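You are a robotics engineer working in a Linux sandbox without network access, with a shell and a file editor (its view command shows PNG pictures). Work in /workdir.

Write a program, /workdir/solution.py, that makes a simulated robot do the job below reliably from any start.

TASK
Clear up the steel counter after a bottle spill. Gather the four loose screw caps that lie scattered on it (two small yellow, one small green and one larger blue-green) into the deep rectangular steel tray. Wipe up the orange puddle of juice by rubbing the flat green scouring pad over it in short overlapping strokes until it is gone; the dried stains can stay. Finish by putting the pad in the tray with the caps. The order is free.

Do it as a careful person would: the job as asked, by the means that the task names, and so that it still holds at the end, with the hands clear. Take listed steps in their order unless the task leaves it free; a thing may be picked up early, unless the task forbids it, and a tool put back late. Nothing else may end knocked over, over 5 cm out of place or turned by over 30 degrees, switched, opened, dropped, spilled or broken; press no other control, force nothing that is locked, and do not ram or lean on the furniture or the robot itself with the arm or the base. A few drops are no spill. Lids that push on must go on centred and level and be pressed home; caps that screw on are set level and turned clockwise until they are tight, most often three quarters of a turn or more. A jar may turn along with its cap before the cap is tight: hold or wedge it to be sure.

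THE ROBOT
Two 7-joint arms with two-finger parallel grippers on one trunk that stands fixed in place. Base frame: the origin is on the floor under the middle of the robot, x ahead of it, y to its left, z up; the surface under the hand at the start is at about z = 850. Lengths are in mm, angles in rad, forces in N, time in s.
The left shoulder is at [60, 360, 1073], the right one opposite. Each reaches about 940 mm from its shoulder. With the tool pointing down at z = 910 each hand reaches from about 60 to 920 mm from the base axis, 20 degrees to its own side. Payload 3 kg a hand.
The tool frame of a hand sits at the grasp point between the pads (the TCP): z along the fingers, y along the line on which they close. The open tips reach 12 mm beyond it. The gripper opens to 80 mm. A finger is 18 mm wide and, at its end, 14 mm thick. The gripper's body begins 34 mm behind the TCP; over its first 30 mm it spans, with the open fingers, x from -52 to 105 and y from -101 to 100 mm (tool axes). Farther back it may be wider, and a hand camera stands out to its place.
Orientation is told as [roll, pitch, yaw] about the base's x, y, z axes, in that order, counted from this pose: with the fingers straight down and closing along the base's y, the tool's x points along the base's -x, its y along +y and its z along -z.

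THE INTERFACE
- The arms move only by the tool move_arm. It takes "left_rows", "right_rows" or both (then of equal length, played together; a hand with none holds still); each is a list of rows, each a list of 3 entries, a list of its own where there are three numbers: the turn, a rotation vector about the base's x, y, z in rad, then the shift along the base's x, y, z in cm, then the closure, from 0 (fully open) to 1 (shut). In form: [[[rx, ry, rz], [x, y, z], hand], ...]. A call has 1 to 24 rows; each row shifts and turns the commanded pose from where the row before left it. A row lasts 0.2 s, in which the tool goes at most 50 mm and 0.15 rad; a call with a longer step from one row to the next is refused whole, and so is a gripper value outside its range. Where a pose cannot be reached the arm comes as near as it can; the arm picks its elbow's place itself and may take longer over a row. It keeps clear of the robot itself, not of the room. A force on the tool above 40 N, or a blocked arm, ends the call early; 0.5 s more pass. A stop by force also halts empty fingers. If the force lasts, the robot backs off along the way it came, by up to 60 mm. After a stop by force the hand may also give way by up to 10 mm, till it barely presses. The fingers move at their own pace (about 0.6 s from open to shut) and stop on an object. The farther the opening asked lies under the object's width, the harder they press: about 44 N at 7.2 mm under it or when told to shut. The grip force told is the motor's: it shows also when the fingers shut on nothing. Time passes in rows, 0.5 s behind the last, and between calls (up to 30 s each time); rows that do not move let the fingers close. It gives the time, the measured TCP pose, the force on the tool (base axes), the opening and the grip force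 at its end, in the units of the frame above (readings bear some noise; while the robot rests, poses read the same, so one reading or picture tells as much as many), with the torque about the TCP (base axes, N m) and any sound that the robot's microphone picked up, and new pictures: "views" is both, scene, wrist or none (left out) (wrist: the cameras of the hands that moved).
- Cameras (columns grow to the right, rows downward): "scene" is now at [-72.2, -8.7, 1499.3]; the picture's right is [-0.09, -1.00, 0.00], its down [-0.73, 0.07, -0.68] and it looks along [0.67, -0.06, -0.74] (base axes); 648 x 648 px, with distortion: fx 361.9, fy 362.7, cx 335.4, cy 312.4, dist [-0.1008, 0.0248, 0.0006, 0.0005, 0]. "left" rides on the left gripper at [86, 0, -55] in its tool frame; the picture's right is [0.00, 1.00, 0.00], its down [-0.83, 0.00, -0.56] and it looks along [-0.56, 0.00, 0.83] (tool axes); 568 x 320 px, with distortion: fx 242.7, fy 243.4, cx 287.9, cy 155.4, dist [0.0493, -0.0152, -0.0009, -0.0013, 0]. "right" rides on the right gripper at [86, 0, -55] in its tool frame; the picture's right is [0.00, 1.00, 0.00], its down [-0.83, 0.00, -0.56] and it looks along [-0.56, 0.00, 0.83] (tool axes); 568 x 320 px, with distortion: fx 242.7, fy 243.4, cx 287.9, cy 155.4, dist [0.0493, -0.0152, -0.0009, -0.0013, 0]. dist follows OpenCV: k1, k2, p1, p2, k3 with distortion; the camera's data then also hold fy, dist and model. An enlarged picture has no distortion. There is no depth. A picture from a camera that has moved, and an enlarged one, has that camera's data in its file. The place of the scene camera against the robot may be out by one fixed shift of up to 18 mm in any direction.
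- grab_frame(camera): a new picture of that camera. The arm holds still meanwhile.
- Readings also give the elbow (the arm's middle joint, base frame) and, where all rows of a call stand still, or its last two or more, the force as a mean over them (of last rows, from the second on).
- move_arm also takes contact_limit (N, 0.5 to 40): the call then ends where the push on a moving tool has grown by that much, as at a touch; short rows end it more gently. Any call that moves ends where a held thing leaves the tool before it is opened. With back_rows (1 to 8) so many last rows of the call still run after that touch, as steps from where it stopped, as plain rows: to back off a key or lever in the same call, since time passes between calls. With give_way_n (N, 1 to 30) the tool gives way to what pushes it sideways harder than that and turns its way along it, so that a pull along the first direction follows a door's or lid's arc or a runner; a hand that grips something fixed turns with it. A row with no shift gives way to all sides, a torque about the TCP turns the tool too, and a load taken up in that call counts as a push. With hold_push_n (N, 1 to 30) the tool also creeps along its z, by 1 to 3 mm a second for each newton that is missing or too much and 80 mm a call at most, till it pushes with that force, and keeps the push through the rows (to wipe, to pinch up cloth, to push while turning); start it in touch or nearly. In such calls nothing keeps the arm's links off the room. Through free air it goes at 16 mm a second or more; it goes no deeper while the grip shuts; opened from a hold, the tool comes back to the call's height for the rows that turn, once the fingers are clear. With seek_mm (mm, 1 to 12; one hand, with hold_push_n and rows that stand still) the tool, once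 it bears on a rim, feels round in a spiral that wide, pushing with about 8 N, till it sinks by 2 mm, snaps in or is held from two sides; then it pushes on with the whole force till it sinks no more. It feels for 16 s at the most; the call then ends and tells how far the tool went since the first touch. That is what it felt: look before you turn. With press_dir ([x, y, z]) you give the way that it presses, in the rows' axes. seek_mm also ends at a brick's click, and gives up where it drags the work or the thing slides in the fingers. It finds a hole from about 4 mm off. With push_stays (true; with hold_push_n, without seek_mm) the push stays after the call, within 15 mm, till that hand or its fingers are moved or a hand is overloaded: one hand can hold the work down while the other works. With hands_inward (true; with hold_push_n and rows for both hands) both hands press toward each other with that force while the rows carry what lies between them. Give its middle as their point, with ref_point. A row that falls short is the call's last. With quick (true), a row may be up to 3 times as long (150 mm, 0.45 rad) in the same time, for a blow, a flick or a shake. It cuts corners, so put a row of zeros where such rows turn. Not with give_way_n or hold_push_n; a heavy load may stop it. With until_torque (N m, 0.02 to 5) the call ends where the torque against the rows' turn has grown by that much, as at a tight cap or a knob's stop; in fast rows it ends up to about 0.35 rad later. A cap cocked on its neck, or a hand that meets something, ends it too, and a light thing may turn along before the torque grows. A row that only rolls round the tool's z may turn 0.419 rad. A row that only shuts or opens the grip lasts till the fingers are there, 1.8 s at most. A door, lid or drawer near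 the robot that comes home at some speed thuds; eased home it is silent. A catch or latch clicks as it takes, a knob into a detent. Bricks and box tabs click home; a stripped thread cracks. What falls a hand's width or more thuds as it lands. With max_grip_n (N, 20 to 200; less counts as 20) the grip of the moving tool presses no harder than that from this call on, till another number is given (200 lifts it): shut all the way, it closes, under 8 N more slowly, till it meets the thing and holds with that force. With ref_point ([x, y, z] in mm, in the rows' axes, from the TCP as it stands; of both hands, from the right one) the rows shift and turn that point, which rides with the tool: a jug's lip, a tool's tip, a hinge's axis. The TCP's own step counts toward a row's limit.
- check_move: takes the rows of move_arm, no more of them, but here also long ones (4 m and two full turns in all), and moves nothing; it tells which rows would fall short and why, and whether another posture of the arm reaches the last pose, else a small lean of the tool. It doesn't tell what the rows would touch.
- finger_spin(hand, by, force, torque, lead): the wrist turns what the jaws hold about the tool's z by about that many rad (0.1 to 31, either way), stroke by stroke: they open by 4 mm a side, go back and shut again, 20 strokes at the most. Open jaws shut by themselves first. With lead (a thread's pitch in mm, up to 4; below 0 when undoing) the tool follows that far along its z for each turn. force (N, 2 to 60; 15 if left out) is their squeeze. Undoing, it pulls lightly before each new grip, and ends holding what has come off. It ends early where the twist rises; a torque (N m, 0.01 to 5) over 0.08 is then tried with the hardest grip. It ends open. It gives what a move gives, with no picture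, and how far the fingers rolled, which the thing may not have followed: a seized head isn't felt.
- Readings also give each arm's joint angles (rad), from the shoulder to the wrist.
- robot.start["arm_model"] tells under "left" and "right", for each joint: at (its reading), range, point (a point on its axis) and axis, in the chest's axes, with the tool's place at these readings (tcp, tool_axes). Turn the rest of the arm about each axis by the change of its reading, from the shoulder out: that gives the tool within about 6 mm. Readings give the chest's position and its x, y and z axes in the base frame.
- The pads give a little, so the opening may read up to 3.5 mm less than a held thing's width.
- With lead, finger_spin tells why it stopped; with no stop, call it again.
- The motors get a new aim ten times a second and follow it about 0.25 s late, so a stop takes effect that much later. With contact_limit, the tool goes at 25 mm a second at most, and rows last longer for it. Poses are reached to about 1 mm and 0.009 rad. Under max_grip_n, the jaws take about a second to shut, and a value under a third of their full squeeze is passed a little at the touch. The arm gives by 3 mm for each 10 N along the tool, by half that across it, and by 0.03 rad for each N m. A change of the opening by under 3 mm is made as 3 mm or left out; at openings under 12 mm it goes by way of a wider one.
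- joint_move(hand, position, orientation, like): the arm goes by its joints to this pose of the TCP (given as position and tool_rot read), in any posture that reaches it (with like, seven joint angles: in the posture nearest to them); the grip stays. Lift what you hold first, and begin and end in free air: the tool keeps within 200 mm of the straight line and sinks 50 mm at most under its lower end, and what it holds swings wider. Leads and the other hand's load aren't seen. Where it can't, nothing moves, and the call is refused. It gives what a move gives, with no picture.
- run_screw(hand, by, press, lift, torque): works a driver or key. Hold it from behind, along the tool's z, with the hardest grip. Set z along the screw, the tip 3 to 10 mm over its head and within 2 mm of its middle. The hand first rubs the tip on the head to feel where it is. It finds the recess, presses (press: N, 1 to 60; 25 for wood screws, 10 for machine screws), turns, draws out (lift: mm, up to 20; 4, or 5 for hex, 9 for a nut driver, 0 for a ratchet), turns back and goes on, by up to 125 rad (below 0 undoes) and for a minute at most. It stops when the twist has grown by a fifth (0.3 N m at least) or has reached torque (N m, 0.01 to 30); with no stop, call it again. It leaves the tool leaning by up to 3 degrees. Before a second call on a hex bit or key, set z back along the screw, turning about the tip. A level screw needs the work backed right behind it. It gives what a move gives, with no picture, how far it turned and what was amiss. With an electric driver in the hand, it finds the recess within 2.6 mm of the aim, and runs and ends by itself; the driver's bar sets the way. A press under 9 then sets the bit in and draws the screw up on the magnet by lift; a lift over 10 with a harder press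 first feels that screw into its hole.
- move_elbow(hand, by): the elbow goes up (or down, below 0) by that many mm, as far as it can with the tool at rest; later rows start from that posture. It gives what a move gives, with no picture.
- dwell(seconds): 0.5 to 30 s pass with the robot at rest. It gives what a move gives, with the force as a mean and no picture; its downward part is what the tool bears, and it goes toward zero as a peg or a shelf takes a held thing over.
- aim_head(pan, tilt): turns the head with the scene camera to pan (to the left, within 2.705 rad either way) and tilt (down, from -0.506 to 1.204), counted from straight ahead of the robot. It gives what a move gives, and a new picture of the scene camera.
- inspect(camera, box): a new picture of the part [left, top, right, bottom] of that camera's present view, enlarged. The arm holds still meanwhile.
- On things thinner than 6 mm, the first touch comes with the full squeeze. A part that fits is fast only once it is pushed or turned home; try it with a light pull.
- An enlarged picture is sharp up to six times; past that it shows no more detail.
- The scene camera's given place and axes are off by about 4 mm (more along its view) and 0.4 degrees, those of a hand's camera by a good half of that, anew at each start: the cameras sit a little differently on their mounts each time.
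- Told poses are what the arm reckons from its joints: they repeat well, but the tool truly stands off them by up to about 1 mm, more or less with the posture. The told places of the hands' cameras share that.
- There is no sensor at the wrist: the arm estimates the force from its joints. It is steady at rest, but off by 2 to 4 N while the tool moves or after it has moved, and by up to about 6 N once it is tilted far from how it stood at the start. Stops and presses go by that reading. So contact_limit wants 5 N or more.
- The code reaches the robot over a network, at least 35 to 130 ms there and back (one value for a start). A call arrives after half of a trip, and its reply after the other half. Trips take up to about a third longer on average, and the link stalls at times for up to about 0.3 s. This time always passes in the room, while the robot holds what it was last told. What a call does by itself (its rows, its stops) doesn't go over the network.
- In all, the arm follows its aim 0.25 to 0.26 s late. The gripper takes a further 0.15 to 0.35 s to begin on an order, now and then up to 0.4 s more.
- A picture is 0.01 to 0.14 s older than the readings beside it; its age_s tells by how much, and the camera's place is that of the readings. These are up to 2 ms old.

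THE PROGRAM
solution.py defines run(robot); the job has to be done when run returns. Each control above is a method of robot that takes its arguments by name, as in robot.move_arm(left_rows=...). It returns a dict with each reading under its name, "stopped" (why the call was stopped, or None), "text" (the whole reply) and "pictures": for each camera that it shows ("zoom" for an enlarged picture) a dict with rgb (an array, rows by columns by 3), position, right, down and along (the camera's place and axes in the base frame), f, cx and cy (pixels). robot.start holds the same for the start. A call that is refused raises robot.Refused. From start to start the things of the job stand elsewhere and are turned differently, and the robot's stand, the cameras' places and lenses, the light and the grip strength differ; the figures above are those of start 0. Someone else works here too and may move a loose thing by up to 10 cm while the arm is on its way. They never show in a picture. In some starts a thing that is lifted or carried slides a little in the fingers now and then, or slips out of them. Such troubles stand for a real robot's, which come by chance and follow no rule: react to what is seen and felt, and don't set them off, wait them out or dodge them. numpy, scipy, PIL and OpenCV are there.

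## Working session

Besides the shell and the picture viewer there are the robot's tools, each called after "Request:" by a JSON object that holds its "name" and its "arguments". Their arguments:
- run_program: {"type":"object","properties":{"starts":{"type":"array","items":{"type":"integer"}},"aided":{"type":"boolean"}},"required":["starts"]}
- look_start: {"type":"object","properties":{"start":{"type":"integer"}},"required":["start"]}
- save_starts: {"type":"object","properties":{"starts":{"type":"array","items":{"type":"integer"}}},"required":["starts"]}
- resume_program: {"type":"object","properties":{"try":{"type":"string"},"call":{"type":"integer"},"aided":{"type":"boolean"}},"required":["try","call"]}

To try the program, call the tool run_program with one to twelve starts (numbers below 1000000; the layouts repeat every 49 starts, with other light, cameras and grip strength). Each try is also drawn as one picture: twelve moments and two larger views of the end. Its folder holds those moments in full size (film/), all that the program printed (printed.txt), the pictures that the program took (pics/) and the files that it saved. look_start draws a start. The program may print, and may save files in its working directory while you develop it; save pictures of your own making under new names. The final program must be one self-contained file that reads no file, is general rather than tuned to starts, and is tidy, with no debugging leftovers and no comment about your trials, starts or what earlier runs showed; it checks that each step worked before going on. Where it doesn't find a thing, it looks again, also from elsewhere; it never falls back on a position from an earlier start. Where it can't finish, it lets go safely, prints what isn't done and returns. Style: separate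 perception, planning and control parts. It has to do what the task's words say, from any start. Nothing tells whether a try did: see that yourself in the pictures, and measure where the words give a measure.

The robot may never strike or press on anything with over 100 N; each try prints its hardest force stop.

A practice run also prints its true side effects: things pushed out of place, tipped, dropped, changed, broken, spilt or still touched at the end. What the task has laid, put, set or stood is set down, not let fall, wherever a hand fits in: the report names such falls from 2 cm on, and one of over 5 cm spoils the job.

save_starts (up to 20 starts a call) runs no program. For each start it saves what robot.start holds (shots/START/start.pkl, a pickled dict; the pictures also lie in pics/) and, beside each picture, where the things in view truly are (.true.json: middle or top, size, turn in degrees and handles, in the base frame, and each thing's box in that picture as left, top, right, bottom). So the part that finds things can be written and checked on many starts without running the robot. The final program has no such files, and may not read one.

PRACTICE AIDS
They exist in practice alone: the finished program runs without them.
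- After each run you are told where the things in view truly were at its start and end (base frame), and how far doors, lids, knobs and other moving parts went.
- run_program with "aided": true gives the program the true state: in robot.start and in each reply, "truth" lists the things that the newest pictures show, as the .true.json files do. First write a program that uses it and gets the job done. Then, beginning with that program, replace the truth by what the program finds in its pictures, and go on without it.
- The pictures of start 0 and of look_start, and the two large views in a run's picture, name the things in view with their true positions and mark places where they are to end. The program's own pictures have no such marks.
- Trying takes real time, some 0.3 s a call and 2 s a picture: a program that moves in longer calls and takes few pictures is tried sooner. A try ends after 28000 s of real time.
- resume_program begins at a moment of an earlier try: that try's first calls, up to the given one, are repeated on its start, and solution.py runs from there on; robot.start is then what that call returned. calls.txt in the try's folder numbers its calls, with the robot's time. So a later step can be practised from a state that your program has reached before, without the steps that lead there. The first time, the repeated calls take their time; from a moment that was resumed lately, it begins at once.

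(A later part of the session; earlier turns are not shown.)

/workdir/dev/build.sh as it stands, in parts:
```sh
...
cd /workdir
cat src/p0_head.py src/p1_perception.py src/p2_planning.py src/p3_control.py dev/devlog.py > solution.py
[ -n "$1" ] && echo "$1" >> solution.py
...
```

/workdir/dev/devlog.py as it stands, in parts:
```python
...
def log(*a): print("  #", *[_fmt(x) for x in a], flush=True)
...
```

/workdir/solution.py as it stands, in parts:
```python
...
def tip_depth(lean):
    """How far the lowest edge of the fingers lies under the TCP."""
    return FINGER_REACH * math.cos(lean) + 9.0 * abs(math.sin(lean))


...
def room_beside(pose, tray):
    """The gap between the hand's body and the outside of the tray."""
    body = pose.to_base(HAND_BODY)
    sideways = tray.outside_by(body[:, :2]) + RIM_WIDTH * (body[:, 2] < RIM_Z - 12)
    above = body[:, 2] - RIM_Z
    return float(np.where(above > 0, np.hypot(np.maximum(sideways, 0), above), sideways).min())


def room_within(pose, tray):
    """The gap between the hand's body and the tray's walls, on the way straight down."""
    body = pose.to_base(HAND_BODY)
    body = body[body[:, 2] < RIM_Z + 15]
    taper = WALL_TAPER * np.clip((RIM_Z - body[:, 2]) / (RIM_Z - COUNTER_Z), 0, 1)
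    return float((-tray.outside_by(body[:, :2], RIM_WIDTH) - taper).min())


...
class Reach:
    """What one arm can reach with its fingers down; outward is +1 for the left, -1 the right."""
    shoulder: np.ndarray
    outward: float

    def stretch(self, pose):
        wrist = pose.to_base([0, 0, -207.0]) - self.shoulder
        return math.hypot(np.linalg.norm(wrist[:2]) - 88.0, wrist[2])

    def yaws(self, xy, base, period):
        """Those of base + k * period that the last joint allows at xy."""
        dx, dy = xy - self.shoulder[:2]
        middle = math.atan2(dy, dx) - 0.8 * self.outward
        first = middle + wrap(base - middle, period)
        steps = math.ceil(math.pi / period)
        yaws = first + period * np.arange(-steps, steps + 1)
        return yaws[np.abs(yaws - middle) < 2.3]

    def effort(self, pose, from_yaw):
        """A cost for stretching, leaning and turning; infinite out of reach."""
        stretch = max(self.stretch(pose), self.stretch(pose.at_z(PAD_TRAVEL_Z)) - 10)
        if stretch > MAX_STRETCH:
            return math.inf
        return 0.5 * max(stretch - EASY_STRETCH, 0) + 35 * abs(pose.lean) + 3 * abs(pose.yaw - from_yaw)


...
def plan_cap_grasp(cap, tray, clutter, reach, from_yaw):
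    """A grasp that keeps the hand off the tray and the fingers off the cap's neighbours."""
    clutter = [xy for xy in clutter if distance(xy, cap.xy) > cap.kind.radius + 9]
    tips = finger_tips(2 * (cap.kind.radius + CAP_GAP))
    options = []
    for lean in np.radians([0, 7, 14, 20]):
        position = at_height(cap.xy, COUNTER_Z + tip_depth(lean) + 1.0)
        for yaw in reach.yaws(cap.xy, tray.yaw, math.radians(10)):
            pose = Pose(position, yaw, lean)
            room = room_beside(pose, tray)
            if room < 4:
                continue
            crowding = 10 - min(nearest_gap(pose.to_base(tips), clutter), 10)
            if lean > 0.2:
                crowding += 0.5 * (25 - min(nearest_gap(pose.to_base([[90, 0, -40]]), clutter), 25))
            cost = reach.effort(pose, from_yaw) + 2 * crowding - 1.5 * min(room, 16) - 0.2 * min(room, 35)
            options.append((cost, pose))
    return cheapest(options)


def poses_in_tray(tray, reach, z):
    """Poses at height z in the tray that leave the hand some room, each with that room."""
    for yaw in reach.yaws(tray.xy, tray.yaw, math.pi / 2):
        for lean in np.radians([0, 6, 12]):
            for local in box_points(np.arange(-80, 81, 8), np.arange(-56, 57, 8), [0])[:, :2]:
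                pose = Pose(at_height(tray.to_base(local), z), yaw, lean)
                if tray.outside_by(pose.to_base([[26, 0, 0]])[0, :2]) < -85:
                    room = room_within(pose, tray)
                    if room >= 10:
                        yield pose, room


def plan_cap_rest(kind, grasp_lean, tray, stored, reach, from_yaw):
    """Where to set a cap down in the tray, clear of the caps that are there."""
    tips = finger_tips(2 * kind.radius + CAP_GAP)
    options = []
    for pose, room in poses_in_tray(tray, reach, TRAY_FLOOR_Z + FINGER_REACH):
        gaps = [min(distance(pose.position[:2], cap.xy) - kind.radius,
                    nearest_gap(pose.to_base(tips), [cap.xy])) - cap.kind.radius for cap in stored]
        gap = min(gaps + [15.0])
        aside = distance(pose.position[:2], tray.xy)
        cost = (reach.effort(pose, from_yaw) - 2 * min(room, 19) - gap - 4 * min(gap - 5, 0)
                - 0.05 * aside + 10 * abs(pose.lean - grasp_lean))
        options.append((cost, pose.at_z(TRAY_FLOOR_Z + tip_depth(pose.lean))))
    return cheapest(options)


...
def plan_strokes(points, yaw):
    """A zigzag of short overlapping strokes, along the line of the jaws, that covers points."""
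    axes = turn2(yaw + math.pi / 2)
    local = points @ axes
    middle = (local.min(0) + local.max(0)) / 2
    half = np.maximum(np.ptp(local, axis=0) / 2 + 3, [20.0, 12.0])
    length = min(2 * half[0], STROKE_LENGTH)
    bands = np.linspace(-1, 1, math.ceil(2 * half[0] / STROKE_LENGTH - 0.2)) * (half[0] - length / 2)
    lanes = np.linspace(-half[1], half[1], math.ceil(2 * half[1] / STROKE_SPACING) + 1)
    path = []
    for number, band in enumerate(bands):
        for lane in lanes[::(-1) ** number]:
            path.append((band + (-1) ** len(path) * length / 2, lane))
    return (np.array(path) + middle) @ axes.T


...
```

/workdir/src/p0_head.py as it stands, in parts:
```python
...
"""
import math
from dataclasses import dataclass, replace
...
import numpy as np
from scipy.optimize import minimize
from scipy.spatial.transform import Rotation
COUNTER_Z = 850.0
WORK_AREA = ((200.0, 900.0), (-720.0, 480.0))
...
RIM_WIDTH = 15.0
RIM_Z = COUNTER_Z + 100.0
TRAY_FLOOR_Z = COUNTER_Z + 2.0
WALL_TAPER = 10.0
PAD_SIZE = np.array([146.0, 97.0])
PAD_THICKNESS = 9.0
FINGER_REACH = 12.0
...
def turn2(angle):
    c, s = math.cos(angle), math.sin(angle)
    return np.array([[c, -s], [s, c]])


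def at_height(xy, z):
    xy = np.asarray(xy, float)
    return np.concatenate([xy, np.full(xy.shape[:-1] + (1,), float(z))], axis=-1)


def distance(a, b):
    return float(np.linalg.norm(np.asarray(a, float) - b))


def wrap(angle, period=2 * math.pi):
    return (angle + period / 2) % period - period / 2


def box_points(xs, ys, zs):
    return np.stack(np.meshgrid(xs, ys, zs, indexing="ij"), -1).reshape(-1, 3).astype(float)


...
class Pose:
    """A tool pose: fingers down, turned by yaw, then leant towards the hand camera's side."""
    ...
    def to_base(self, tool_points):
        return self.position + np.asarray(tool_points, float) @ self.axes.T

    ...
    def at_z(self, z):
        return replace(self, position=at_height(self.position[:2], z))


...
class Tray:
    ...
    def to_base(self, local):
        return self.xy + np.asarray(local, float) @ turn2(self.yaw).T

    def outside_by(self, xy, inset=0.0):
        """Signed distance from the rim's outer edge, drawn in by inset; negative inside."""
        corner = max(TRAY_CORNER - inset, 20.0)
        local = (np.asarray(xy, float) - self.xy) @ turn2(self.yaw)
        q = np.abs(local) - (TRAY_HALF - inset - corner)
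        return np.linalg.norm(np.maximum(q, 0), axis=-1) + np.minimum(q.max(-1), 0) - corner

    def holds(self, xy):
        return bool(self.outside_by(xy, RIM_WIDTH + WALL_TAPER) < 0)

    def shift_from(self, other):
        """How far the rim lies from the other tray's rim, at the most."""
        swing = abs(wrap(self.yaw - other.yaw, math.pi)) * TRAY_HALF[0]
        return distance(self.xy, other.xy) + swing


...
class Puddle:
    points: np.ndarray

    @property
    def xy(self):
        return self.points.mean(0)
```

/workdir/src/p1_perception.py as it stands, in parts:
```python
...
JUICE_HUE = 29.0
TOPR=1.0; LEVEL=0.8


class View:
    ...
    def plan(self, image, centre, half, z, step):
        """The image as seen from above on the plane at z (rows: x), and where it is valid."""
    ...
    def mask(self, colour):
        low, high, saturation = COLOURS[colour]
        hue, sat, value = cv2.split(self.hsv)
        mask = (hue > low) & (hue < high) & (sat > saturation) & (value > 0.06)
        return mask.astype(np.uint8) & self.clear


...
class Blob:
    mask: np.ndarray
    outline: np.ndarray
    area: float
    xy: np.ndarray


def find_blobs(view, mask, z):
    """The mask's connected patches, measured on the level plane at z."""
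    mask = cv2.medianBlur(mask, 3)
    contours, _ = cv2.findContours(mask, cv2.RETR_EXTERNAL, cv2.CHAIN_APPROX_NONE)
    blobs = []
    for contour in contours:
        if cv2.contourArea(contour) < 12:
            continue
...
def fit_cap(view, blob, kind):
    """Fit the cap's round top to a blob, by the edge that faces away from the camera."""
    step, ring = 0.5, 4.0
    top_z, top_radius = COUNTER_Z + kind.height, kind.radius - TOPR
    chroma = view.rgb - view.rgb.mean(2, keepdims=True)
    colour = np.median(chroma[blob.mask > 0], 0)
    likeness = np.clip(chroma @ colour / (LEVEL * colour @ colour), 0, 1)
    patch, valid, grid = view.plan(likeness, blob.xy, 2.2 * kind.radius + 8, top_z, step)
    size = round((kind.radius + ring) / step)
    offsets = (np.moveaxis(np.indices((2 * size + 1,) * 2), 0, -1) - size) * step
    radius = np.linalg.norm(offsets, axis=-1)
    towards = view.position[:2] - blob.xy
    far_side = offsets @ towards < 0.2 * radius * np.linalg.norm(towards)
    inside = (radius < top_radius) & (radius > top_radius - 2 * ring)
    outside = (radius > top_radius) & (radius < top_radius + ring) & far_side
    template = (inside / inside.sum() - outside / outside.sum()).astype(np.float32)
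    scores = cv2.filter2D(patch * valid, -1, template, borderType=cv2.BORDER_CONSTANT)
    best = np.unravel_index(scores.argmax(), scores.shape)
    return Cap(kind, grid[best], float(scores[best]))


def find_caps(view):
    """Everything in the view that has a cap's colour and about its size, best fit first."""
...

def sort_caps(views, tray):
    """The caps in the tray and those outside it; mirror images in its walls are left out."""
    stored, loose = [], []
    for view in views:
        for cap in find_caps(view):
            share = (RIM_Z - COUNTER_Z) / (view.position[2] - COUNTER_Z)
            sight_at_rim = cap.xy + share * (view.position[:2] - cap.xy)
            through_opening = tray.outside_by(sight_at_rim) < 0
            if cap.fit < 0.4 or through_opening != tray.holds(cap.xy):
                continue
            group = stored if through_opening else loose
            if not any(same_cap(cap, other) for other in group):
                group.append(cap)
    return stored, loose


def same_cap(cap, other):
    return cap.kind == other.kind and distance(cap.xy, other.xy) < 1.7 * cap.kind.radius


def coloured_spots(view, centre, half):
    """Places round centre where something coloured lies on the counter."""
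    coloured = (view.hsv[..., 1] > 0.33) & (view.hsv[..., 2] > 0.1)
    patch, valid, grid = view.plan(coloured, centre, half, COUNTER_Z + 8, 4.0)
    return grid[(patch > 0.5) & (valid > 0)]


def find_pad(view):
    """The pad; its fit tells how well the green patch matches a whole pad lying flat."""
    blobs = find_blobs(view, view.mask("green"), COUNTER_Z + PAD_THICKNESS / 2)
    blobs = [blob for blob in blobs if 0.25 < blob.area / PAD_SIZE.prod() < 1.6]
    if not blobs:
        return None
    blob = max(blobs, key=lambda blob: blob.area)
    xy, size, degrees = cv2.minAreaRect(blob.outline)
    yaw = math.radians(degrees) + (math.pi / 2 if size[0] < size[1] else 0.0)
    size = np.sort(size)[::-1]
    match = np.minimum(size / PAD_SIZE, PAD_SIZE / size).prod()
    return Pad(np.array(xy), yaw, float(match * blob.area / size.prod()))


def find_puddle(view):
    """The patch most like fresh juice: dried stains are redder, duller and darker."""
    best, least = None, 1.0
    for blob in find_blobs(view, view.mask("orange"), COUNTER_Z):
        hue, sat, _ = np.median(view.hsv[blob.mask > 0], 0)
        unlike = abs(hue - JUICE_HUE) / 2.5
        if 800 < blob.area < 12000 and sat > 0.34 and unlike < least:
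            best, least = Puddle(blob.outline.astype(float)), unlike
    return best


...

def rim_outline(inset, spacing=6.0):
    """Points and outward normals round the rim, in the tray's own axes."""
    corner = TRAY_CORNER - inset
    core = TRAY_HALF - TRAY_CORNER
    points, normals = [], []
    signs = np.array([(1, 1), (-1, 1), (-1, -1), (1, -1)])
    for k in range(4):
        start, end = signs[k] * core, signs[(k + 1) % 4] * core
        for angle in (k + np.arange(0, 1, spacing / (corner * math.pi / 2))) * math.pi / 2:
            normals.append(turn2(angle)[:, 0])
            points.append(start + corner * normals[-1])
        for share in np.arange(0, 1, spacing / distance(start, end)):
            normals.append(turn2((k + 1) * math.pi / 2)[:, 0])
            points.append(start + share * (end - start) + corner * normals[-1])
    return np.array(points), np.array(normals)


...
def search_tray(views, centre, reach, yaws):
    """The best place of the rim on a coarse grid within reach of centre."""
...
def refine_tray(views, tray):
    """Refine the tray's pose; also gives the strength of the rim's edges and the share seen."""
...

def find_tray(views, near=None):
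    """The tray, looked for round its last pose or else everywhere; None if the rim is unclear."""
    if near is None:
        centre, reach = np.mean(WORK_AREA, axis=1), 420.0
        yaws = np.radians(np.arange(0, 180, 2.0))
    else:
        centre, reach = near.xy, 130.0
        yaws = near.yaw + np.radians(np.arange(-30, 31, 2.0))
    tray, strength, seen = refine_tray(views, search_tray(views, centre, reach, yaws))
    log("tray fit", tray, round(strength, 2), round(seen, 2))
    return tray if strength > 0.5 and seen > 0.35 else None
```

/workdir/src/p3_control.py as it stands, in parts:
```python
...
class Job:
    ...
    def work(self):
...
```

```bash
cd /workdir && python3 - <<'E'
p='src/p0_head.py'; s=open(p).read()
s=s.replace("from scipy.optimize import minimize","from scipy.optimize import least_squares, minimize")
s=s.replace("TRAY_FLOOR_Z = COUNTER_Z + 2.0","TRAY_FLOOR_Z = COUNTER_Z + 3.0")
s=s.replace("""    def outside_by(self""","""    def to_local(self, xy):
        return (np.asarray(xy, float) - self.xy) @ turn2(self.yaw)

    def outside_by(self""")
s=s.replace("""        local = (np.asarray(xy, float) - self.xy) @ turn2(self.yaw)
        q = np.abs(local) - (""","""        q = np.abs(self.to_local(xy)) - (""")
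s=s.replace("""    xy: np.ndarray
    fit: float = 1.0


@dataclass(frozen=True)
class Pad:""","""    xy: np.ndarray
    fit: float = 1.0
    sightings: int = 1

    def same_as(self, other):
        return self.kind == other.kind and distance(self.xy, other.xy) < 1.7 * self.kind.radius


@dataclass(frozen=True)
class Pad:""")
s=s.replace("""    points: np.ndarray

    @property
    def xy(self):
        return self.points.mean(0)
""","""    outline: np.ndarray
    xy: np.ndarray
    area: float
""")
open(p,'w').write(s)

p='src/p1_perception.py'; s=open(p).read()
s=s.replace("\nTOPR=1.0; LEVEL=0.8","\nJUICE_TINT = 0.06").replace("kind.radius - TOPR","kind.radius - 1.0").replace("LEVEL * colour","0.7 * colour")
a=s.index("def sort_caps"); b=s.index("def coloured_spots")
s=s[:a]+'''def sort_caps(views, tray):
    """The caps in the tray and those outside it; mirror images in its walls are left out.

    A cap that several views show keeps the place that the first of them gives.
    """
    stored, loose = [], []
    for view in views:
        share = (RIM_Z - COUNTER_Z) / (view.position[2] - COUNTER_Z)
        for cap in find_caps(view):
            sight_at_rim = cap.xy + share * (view.position[:2] - cap.xy)
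            through_opening = tray.outside_by(sight_at_rim) < 0
            if cap.fit < 0.35 or through_opening != (tray.outside_by(cap.xy, RIM_WIDTH) < 0):
                continue
            group = stored if through_opening else loose
            for index, other in enumerate(group):
                if cap.same_as(other):
                    group[index] = replace(other, sightings=other.sightings + 1)
                    break
            else:
                group.append(cap)
    return stored, loose


def camera_shift(scene, hands):
    """The scene camera's true place less its given one, from the caps that the hands see too."""
    theirs = [cap for view in hands for cap in find_caps(view) if cap.fit > 0.55]
    pairs = np.array([(own.xy, other.xy) for own in find_caps(scene) if own.fit > 0.55 for other in theirs
                      if own.kind == other.kind and distance(own.xy, other.xy) < 45])
    if len(pairs) < 2:
        return None
    slant = (pairs[:, 0] - scene.position[:2]) / (scene.position[2] - COUNTER_Z)

    def misfit(shift):
        moved = pairs[:, 0] + shift[:2] + shift[2] * slant
        return np.append(moved - pairs[:, 1], 0.25 * shift[2])

    return least_squares(misfit, np.zeros(3), loss="soft_l1", f_scale=3.0).x


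'''+s[b:]
a=s.index("def find_puddle"); b=s.index("def rim_outline")
s=s[:a]+'''def pad_lies_at(view, pad):
    """Whether the view shows the pad's green all over that place."""
    top_z = COUNTER_Z + PAD_THICKNESS
    green, valid, grid = view.plan(view.mask("green"), pad.xy, 90.0, top_z, 3.0)
    inside = (np.abs((grid - pad.xy) @ turn2(pad.yaw)) < PAD_SIZE / 2 - 8).all(-1) & (valid > 0)
    return bool(inside.any() and green[inside].mean() > 0.9)


def find_puddle(view):
    """The patch most like fresh juice: dried stains are redder and duller, wood is longer."""
    best, least = None, 1.0
    for blob in find_blobs(view, view.mask("orange"), COUNTER_Z):
        hue, sat, _ = np.median(view.hsv[blob.mask > 0], 0)
        width, length = sorted(cv2.minAreaRect(blob.outline)[1])
        unlike = abs(hue - JUICE_HUE) / 3.5
        if 800 < blob.area < 12000 and length < 1.8 * width and sat > 0.32 and unlike < least:
            best, least = Puddle(blob.outline[:, :2].astype(float), blob.xy, blob.area), unlike
    return best


def juice_left(view, puddle):
    """Places on and beside the puddle's patch that are still more orange than the bare steel."""
    radius = np.linalg.norm(puddle.outline - puddle.xy, axis=1).max() + 15
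    patch, valid, grid = view.plan(view.rgb, puddle.xy, radius + 30, COUNTER_Z, 1.0)
    red, green, blue = cv2.split(cv2.GaussianBlur(patch, (0, 0), 2.0))
    tint = (red - (green + blue) / 2) / ((red + green + blue) / 3 + 0.02)
    near = np.linalg.norm(grid - puddle.xy, axis=-1) < radius
    steel = tint[~near & (valid > 0)]
    if len(steel) == 0:
        return np.empty((0, 2))
    found = ((tint > np.median(steel) + JUICE_TINT) & near & (valid > 0)).astype(np.uint8)
    return grid[cv2.morphologyEx(found, cv2.MORPH_OPEN, np.ones((3, 3), np.uint8)) > 0]


'''+s[b:]
a=s.index("def find_tray(")
s=s[:a]+'''def find_tray(views, near=None):
    """The tray, looked for round its last pose or else everywhere; None if the rim is unclear."""
    if near is None:
        centre, reach = np.mean(WORK_AREA, axis=1), 420.0
        yaws = np.radians(np.arange(0, 180, 2.0))
    else:
        centre, reach = near.xy, 130.0
        yaws = near.yaw + np.radians(np.arange(-40, 41, 2.0))
    tray, strength, seen = refine_tray(views, search_tray(views, centre, reach, yaws))
    log("tray fit", tray, round(strength, 2), round(seen, 2))
    return tray if strength > 0.6 and seen > 0.35 else None


def find_moved_tray(view, tray):
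    """The tray's new pose, if the view shows its rim much better there than at the old one."""
    found = find_tray([view], tray)
    if found is None or found.shift_from(tray) < 15:
        return None
    nearby, old_strength, _ = refine_tray([view], tray)
    stayed = nearby.shift_from(tray) < 12 and old_strength > 0.75 * refine_tray([view], found)[1]
    return None if stayed else found


'''
open(p,'w').write(s)
E
cat > src/p2_planning.py <<'E'
# --------------------------------------------------------------------------- planning

TRAVEL_Z = RIM_Z + 45.0
PAD_TRAVEL_Z = RIM_Z + 60.0
PAD_LOOK_Z = RIM_Z + 100.0
PAD_HOVER_Z = COUNTER_Z + 52.0
WRIST_LENGTH = 207.0
MAX_STRETCH = 708.0
EASY_STRETCH = 670.0
CAP_GAP = 13.0
PINCH_OPENING = 72.0
STROKE_LENGTH = 60.0
STROKE_SPACING = 7.0

HAND_BODY = np.concatenate([
    box_points([-52, 105], np.linspace(-101, 101, 13), np.linspace(-34, -124, 10)),
    box_points(np.linspace(-52, 105, 9), [-101, 101], np.linspace(-34, -124, 10)),
])


def finger_tips(opening):
    ys = opening / 2 + np.array([0.0, 7.0, 14.0])
    return box_points([-9, 0, 9], np.concatenate([ys, -ys]), [FINGER_REACH])


def tip_depth(lean):
    """How far the lowest edge of the fingers lies under the TCP."""
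    return FINGER_REACH * math.cos(lean) + 9.0 * abs(math.sin(lean))


def nearest_gap(points, others):
    if len(others) == 0:
        return math.inf
    return float(np.linalg.norm(points[:, None, :2] - np.asarray(others)[None], axis=-1).min())


def room_beside(pose, tray):
    """The gap between the hand's body and the outside of the tray."""
    body = pose.to_base(HAND_BODY)
    sideways = tray.outside_by(body[:, :2]) + RIM_WIDTH * (body[:, 2] < RIM_Z - 12)
    above = body[:, 2] - RIM_Z
    return float(np.where(above > 0, np.hypot(np.maximum(sideways, 0), above), sideways).min())


def room_within(pose, tray):
    """The gap between the hand's body and the tray's walls, on the way straight down."""
    body = pose.to_base(HAND_BODY)
    body = body[body[:, 2] < RIM_Z + 15]
    taper = WALL_TAPER * np.clip((RIM_Z - body[:, 2]) / (RIM_Z - COUNTER_Z), 0, 1)
    return float((-tray.outside_by(body[:, :2], RIM_WIDTH) - taper).min())


@dataclass(frozen=True)
class Reach:
    """What one arm can reach with its fingers down; outward is +1 for the left, -1 the right."""
    shoulder: np.ndarray
    outward: float

    @property
    def working_yaw(self):
        """The yaw that has the hand's camera on the outer side."""
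        return -self.outward * math.pi / 2

    def stretch(self, pose):
        wrist = pose.to_base([0, 0, -WRIST_LENGTH]) - self.shoulder
        return math.hypot(np.linalg.norm(wrist[:2]) - 88.0, wrist[2])

    def yaws(self, xy, base, period):
        """Those of base + k * period that the last joint allows at xy."""
        dx, dy = xy - self.shoulder[:2]
        middle = math.atan2(dy, dx) - 0.8 * self.outward
        first = middle + wrap(base - middle, period)
        steps = math.ceil(math.pi / period)
        yaws = first + period * np.arange(-steps, steps + 1)
        return yaws[np.abs(yaws - middle) < 2.3]

    def effort(self, pose, from_yaw):
        """A cost for stretching, leaning and turning; infinite out of reach."""
        stretch = max(self.stretch(pose), self.stretch(pose.at_z(PAD_LOOK_Z)) - 10)
        if stretch > MAX_STRETCH:
            return math.inf
        return (0.5 * max(stretch - EASY_STRETCH, 0) + 35 * abs(pose.lean)
                + 3 * abs(pose.yaw - from_yaw))


def cheapest(options):
    cost, choice = min(options, key=lambda option: option[0], default=(math.inf, None))
    return choice if cost < math.inf else None


def plan_look(tray, reach, viewpoint=0):
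    """A pose from which the hand's camera sees the counter on its own side of the tray."""
    back, aside, yaw = ((110, 310, 0.35), (-40, 330, 0.9), (190, 400, 0.0))[viewpoint % 3]
    x = min(max(tray.xy[0] - back, 300.0), 600.0)
    position = np.array([x, tray.xy[1] + aside * reach.outward, COUNTER_Z + 330])
    return Pose(position, -yaw * reach.outward, -0.25)


def plan_look_into(tray, reach):
    """A pose from which the hand's camera sees the whole floor of the tray."""
    return Pose(at_height(tray.xy, COUNTER_Z + 260), reach.working_yaw, -0.3)


def plan_waiting(tray, reach, work_xy):
    """Where an idle hand waits: on its own side, and well away from the other hand's work."""
    pose = plan_look(tray, reach)
    further = max(reach.outward * (work_xy[1] - pose.position[1]) + 300, 0)
    return replace(pose, position=pose.position + [0, reach.outward * further, 0])


def plan_cap_grasp(cap, tray, clutter, reach, from_yaw):
    """A grasp that keeps the hand off the tray and the fingers off the cap's neighbours."""
    clutter = [xy for xy in clutter if distance(xy, cap.xy) > cap.kind.radius + 9]
    tips = finger_tips(2 * (cap.kind.radius + CAP_GAP))
    options = []
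    for lean, off_centre in itertools.product(np.radians([0, 7, 14, 20]), (0.0, 5.0)):
        for yaw in reach.yaws(cap.xy, tray.yaw, math.radians(10)):
            xy = cap.xy - off_centre * turn2(yaw)[:, 0]
            pose = Pose(at_height(xy, COUNTER_Z + tip_depth(lean) + 1.0), yaw, lean)
            room = room_beside(pose, tray)
            if room < 2:
                continue
            crowding = 10 - min(nearest_gap(pose.to_base(tips), clutter), 10)
            if lean > 0.2:
                under_camera = pose.to_base([[90, 0, -40]])
                crowding += 0.5 * (25 - min(nearest_gap(under_camera, clutter), 25))
            cost = (reach.effort(pose, from_yaw) + 2 * crowding + 2.2 * off_centre
                    - 1.3 * min(room, 9) - 1.3 * min(room, 16) - 0.2 * min(room, 35))
            options.append((cost, pose))
    return cheapest(options)


def poses_in_tray(tray, reach, z):
    """Poses at height z in the tray that leave the hand some room, each with that room."""
    places = tray.to_base(box_points(np.arange(-80, 81, 8), np.arange(-56, 57, 8), [0])[:, :2])
    for yaw in reach.yaws(tray.xy, tray.yaw, math.pi / 2):
        hand_middles = places - 26 * turn2(yaw)[:, 0]
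        for xy in places[tray.outside_by(hand_middles) < -95]:
            for lean in np.radians([0, 6, 12]):
                pose = Pose(at_height(xy, z), yaw, lean)
                room = room_within(pose, tray)
                if room >= 10:
                    yield pose, room


def reaches_tray(tray, reach):
    poses = poses_in_tray(tray, reach, TRAY_FLOOR_Z + FINGER_REACH)
    return any(reach.effort(pose, pose.yaw) < math.inf for pose, _ in poses)


def plan_cap_rest(kind, grasp, tray, stored, reach):
    """Where to set a cap down in the tray, clear of the caps that are there."""
    tips = finger_tips(2 * kind.radius + CAP_GAP)
    options = []
    for pose, room in poses_in_tray(tray, reach, TRAY_FLOOR_Z + FINGER_REACH):
        gaps = [min(distance(pose.position[:2], cap.xy) - kind.radius,
                    nearest_gap(pose.to_base(tips), [cap.xy])) - cap.kind.radius for cap in stored]
        gap = min(gaps + [15.0])
        aside = distance(pose.position[:2], tray.xy)
        cost = (reach.effort(pose, grasp.yaw) - 3 * min(room, 18) - gap - 5 * min(gap - 5, 0)
                - 0.1 * aside + 10 * abs(pose.lean - grasp.lean))
        options.append((cost, pose.at_z(TRAY_FLOOR_Z + tip_depth(pose.lean))))
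    return cheapest(options)


def plan_pad_pinch(pad, tray, reach, from_yaw):
    """The fingers stand on the pad, near its middle, and close across its short side."""
    room_for = room_within if tray.holds(pad.xy) else room_beside
    options = []
    for along, across, skew in itertools.product(range(-48, 49, 12), (-8, 0, 8), (-0.3, 0, 0.3)):
        xy = pad.xy + turn2(pad.yaw) @ [along, across]
        for yaw in reach.yaws(xy, pad.yaw + skew, math.pi):
            pose = Pose(at_height(xy, COUNTER_Z + PAD_THICKNESS + FINGER_REACH), yaw)
            room = room_for(pose, tray)
            if room >= 5:
                awry = 0.6 * abs(along) + 1.5 * abs(across) + 50 * abs(skew)
                options.append((reach.effort(pose, from_yaw) + awry - min(room, 20), pose))
    return cheapest(options)


def plan_pad_carry(start, goal, tray):
    """The poses by which the pad goes to goal: low over the counter unless the tray is between."""
    steps = np.linspace(start.position, goal.position, 12)
    if all(room_beside(replace(goal, position=position), tray) > 2 for position in steps):
        return [goal]
    return [start.at_z(PAD_TRAVEL_Z), goal.at_z(PAD_TRAVEL_Z), goal]


def plan_strokes(points, yaw, tray):
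    """A zigzag of short overlapping strokes, along the line of the jaws, that covers points."""
    axes = turn2(yaw + math.pi / 2)
    local = points @ axes
    middle = (local.min(0) + local.max(0)) / 2
    half = np.maximum(np.ptp(local, axis=0) / 2 + 3, [20.0, 12.0])
    length = min(2 * half[0], STROKE_LENGTH)
    count = math.ceil(2 * half[0] / STROKE_LENGTH - 0.3)
    bands = np.linspace(-1, 1, count) * (half[0] - length / 2) if count > 1 else [0.0]
    lanes = np.linspace(-half[1], half[1], math.ceil(2 * half[1] / STROKE_SPACING) + 1)
    path = []
    for number, band in enumerate(bands):
        for lane in lanes[::(-1) ** number]:
            path.append((band + (-1) ** len(path) * length / 2, lane))
    poses = [Pose(at_height(xy, COUNTER_Z + FINGER_REACH + 4), yaw)
             for xy in (np.array(path) + middle) @ axes.T]
    return [pose for pose in poses if room_beside(pose, tray) > 5]


def plan_pad_aside(puddle, yaw, tray, reach):
    """Where to hold the pad so that the scene camera sees the wiped place."""
    options = []
    for rank, offset in enumerate(([150, -40], [150, 10], [110, 60], [110, -90])):
        pose = Pose(at_height(puddle.xy + offset, PAD_HOVER_Z), yaw)
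        if room_beside(pose, tray) > 15:
            options.append((reach.effort(pose, yaw) + 20 * rank, pose))
    return cheapest(options) or Pose(at_height(puddle.xy, PAD_LOOK_Z), yaw)


def plan_pad_rest(tray, stored, reach, from_yaw):
    """Where to lay the pad in the tray: clear of the walls, and over as few caps as it can be."""
    corners = box_points([-1, 1], [-1, 1], [0]) * np.append(PAD_SIZE / 2, 0)
    options = []
    for pose, room in poses_in_tray(tray, reach, TRAY_FLOOR_Z + FINGER_REACH + 3):
        margin = -tray.outside_by(pose.to_base(corners)[:, :2], RIM_WIDTH + WALL_TAPER).max()
        if margin < 5:
            continue
        cost = reach.effort(pose, from_yaw) - 3 * min(room, 18) - 0.5 * min(margin, 20)
        for cap in stored:
            local = (cap.xy - pose.position[:2]) @ turn2(pose.yaw)
            overlap = max((PAD_SIZE / 2 + cap.kind.radius - np.abs(local)).min(), 0)
            under_fingers = max(cap.kind.radius + 20 - np.linalg.norm(local), 0)
            cost += cap.kind.height * (0.008 * overlap + 0.02 * under_fingers)
        options.append((cost, pose))
    return cheapest(options)


E
sed -i 's/^import math$/import itertools\nimport math/' src/p0_head.py
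```

```text
(no output)
```

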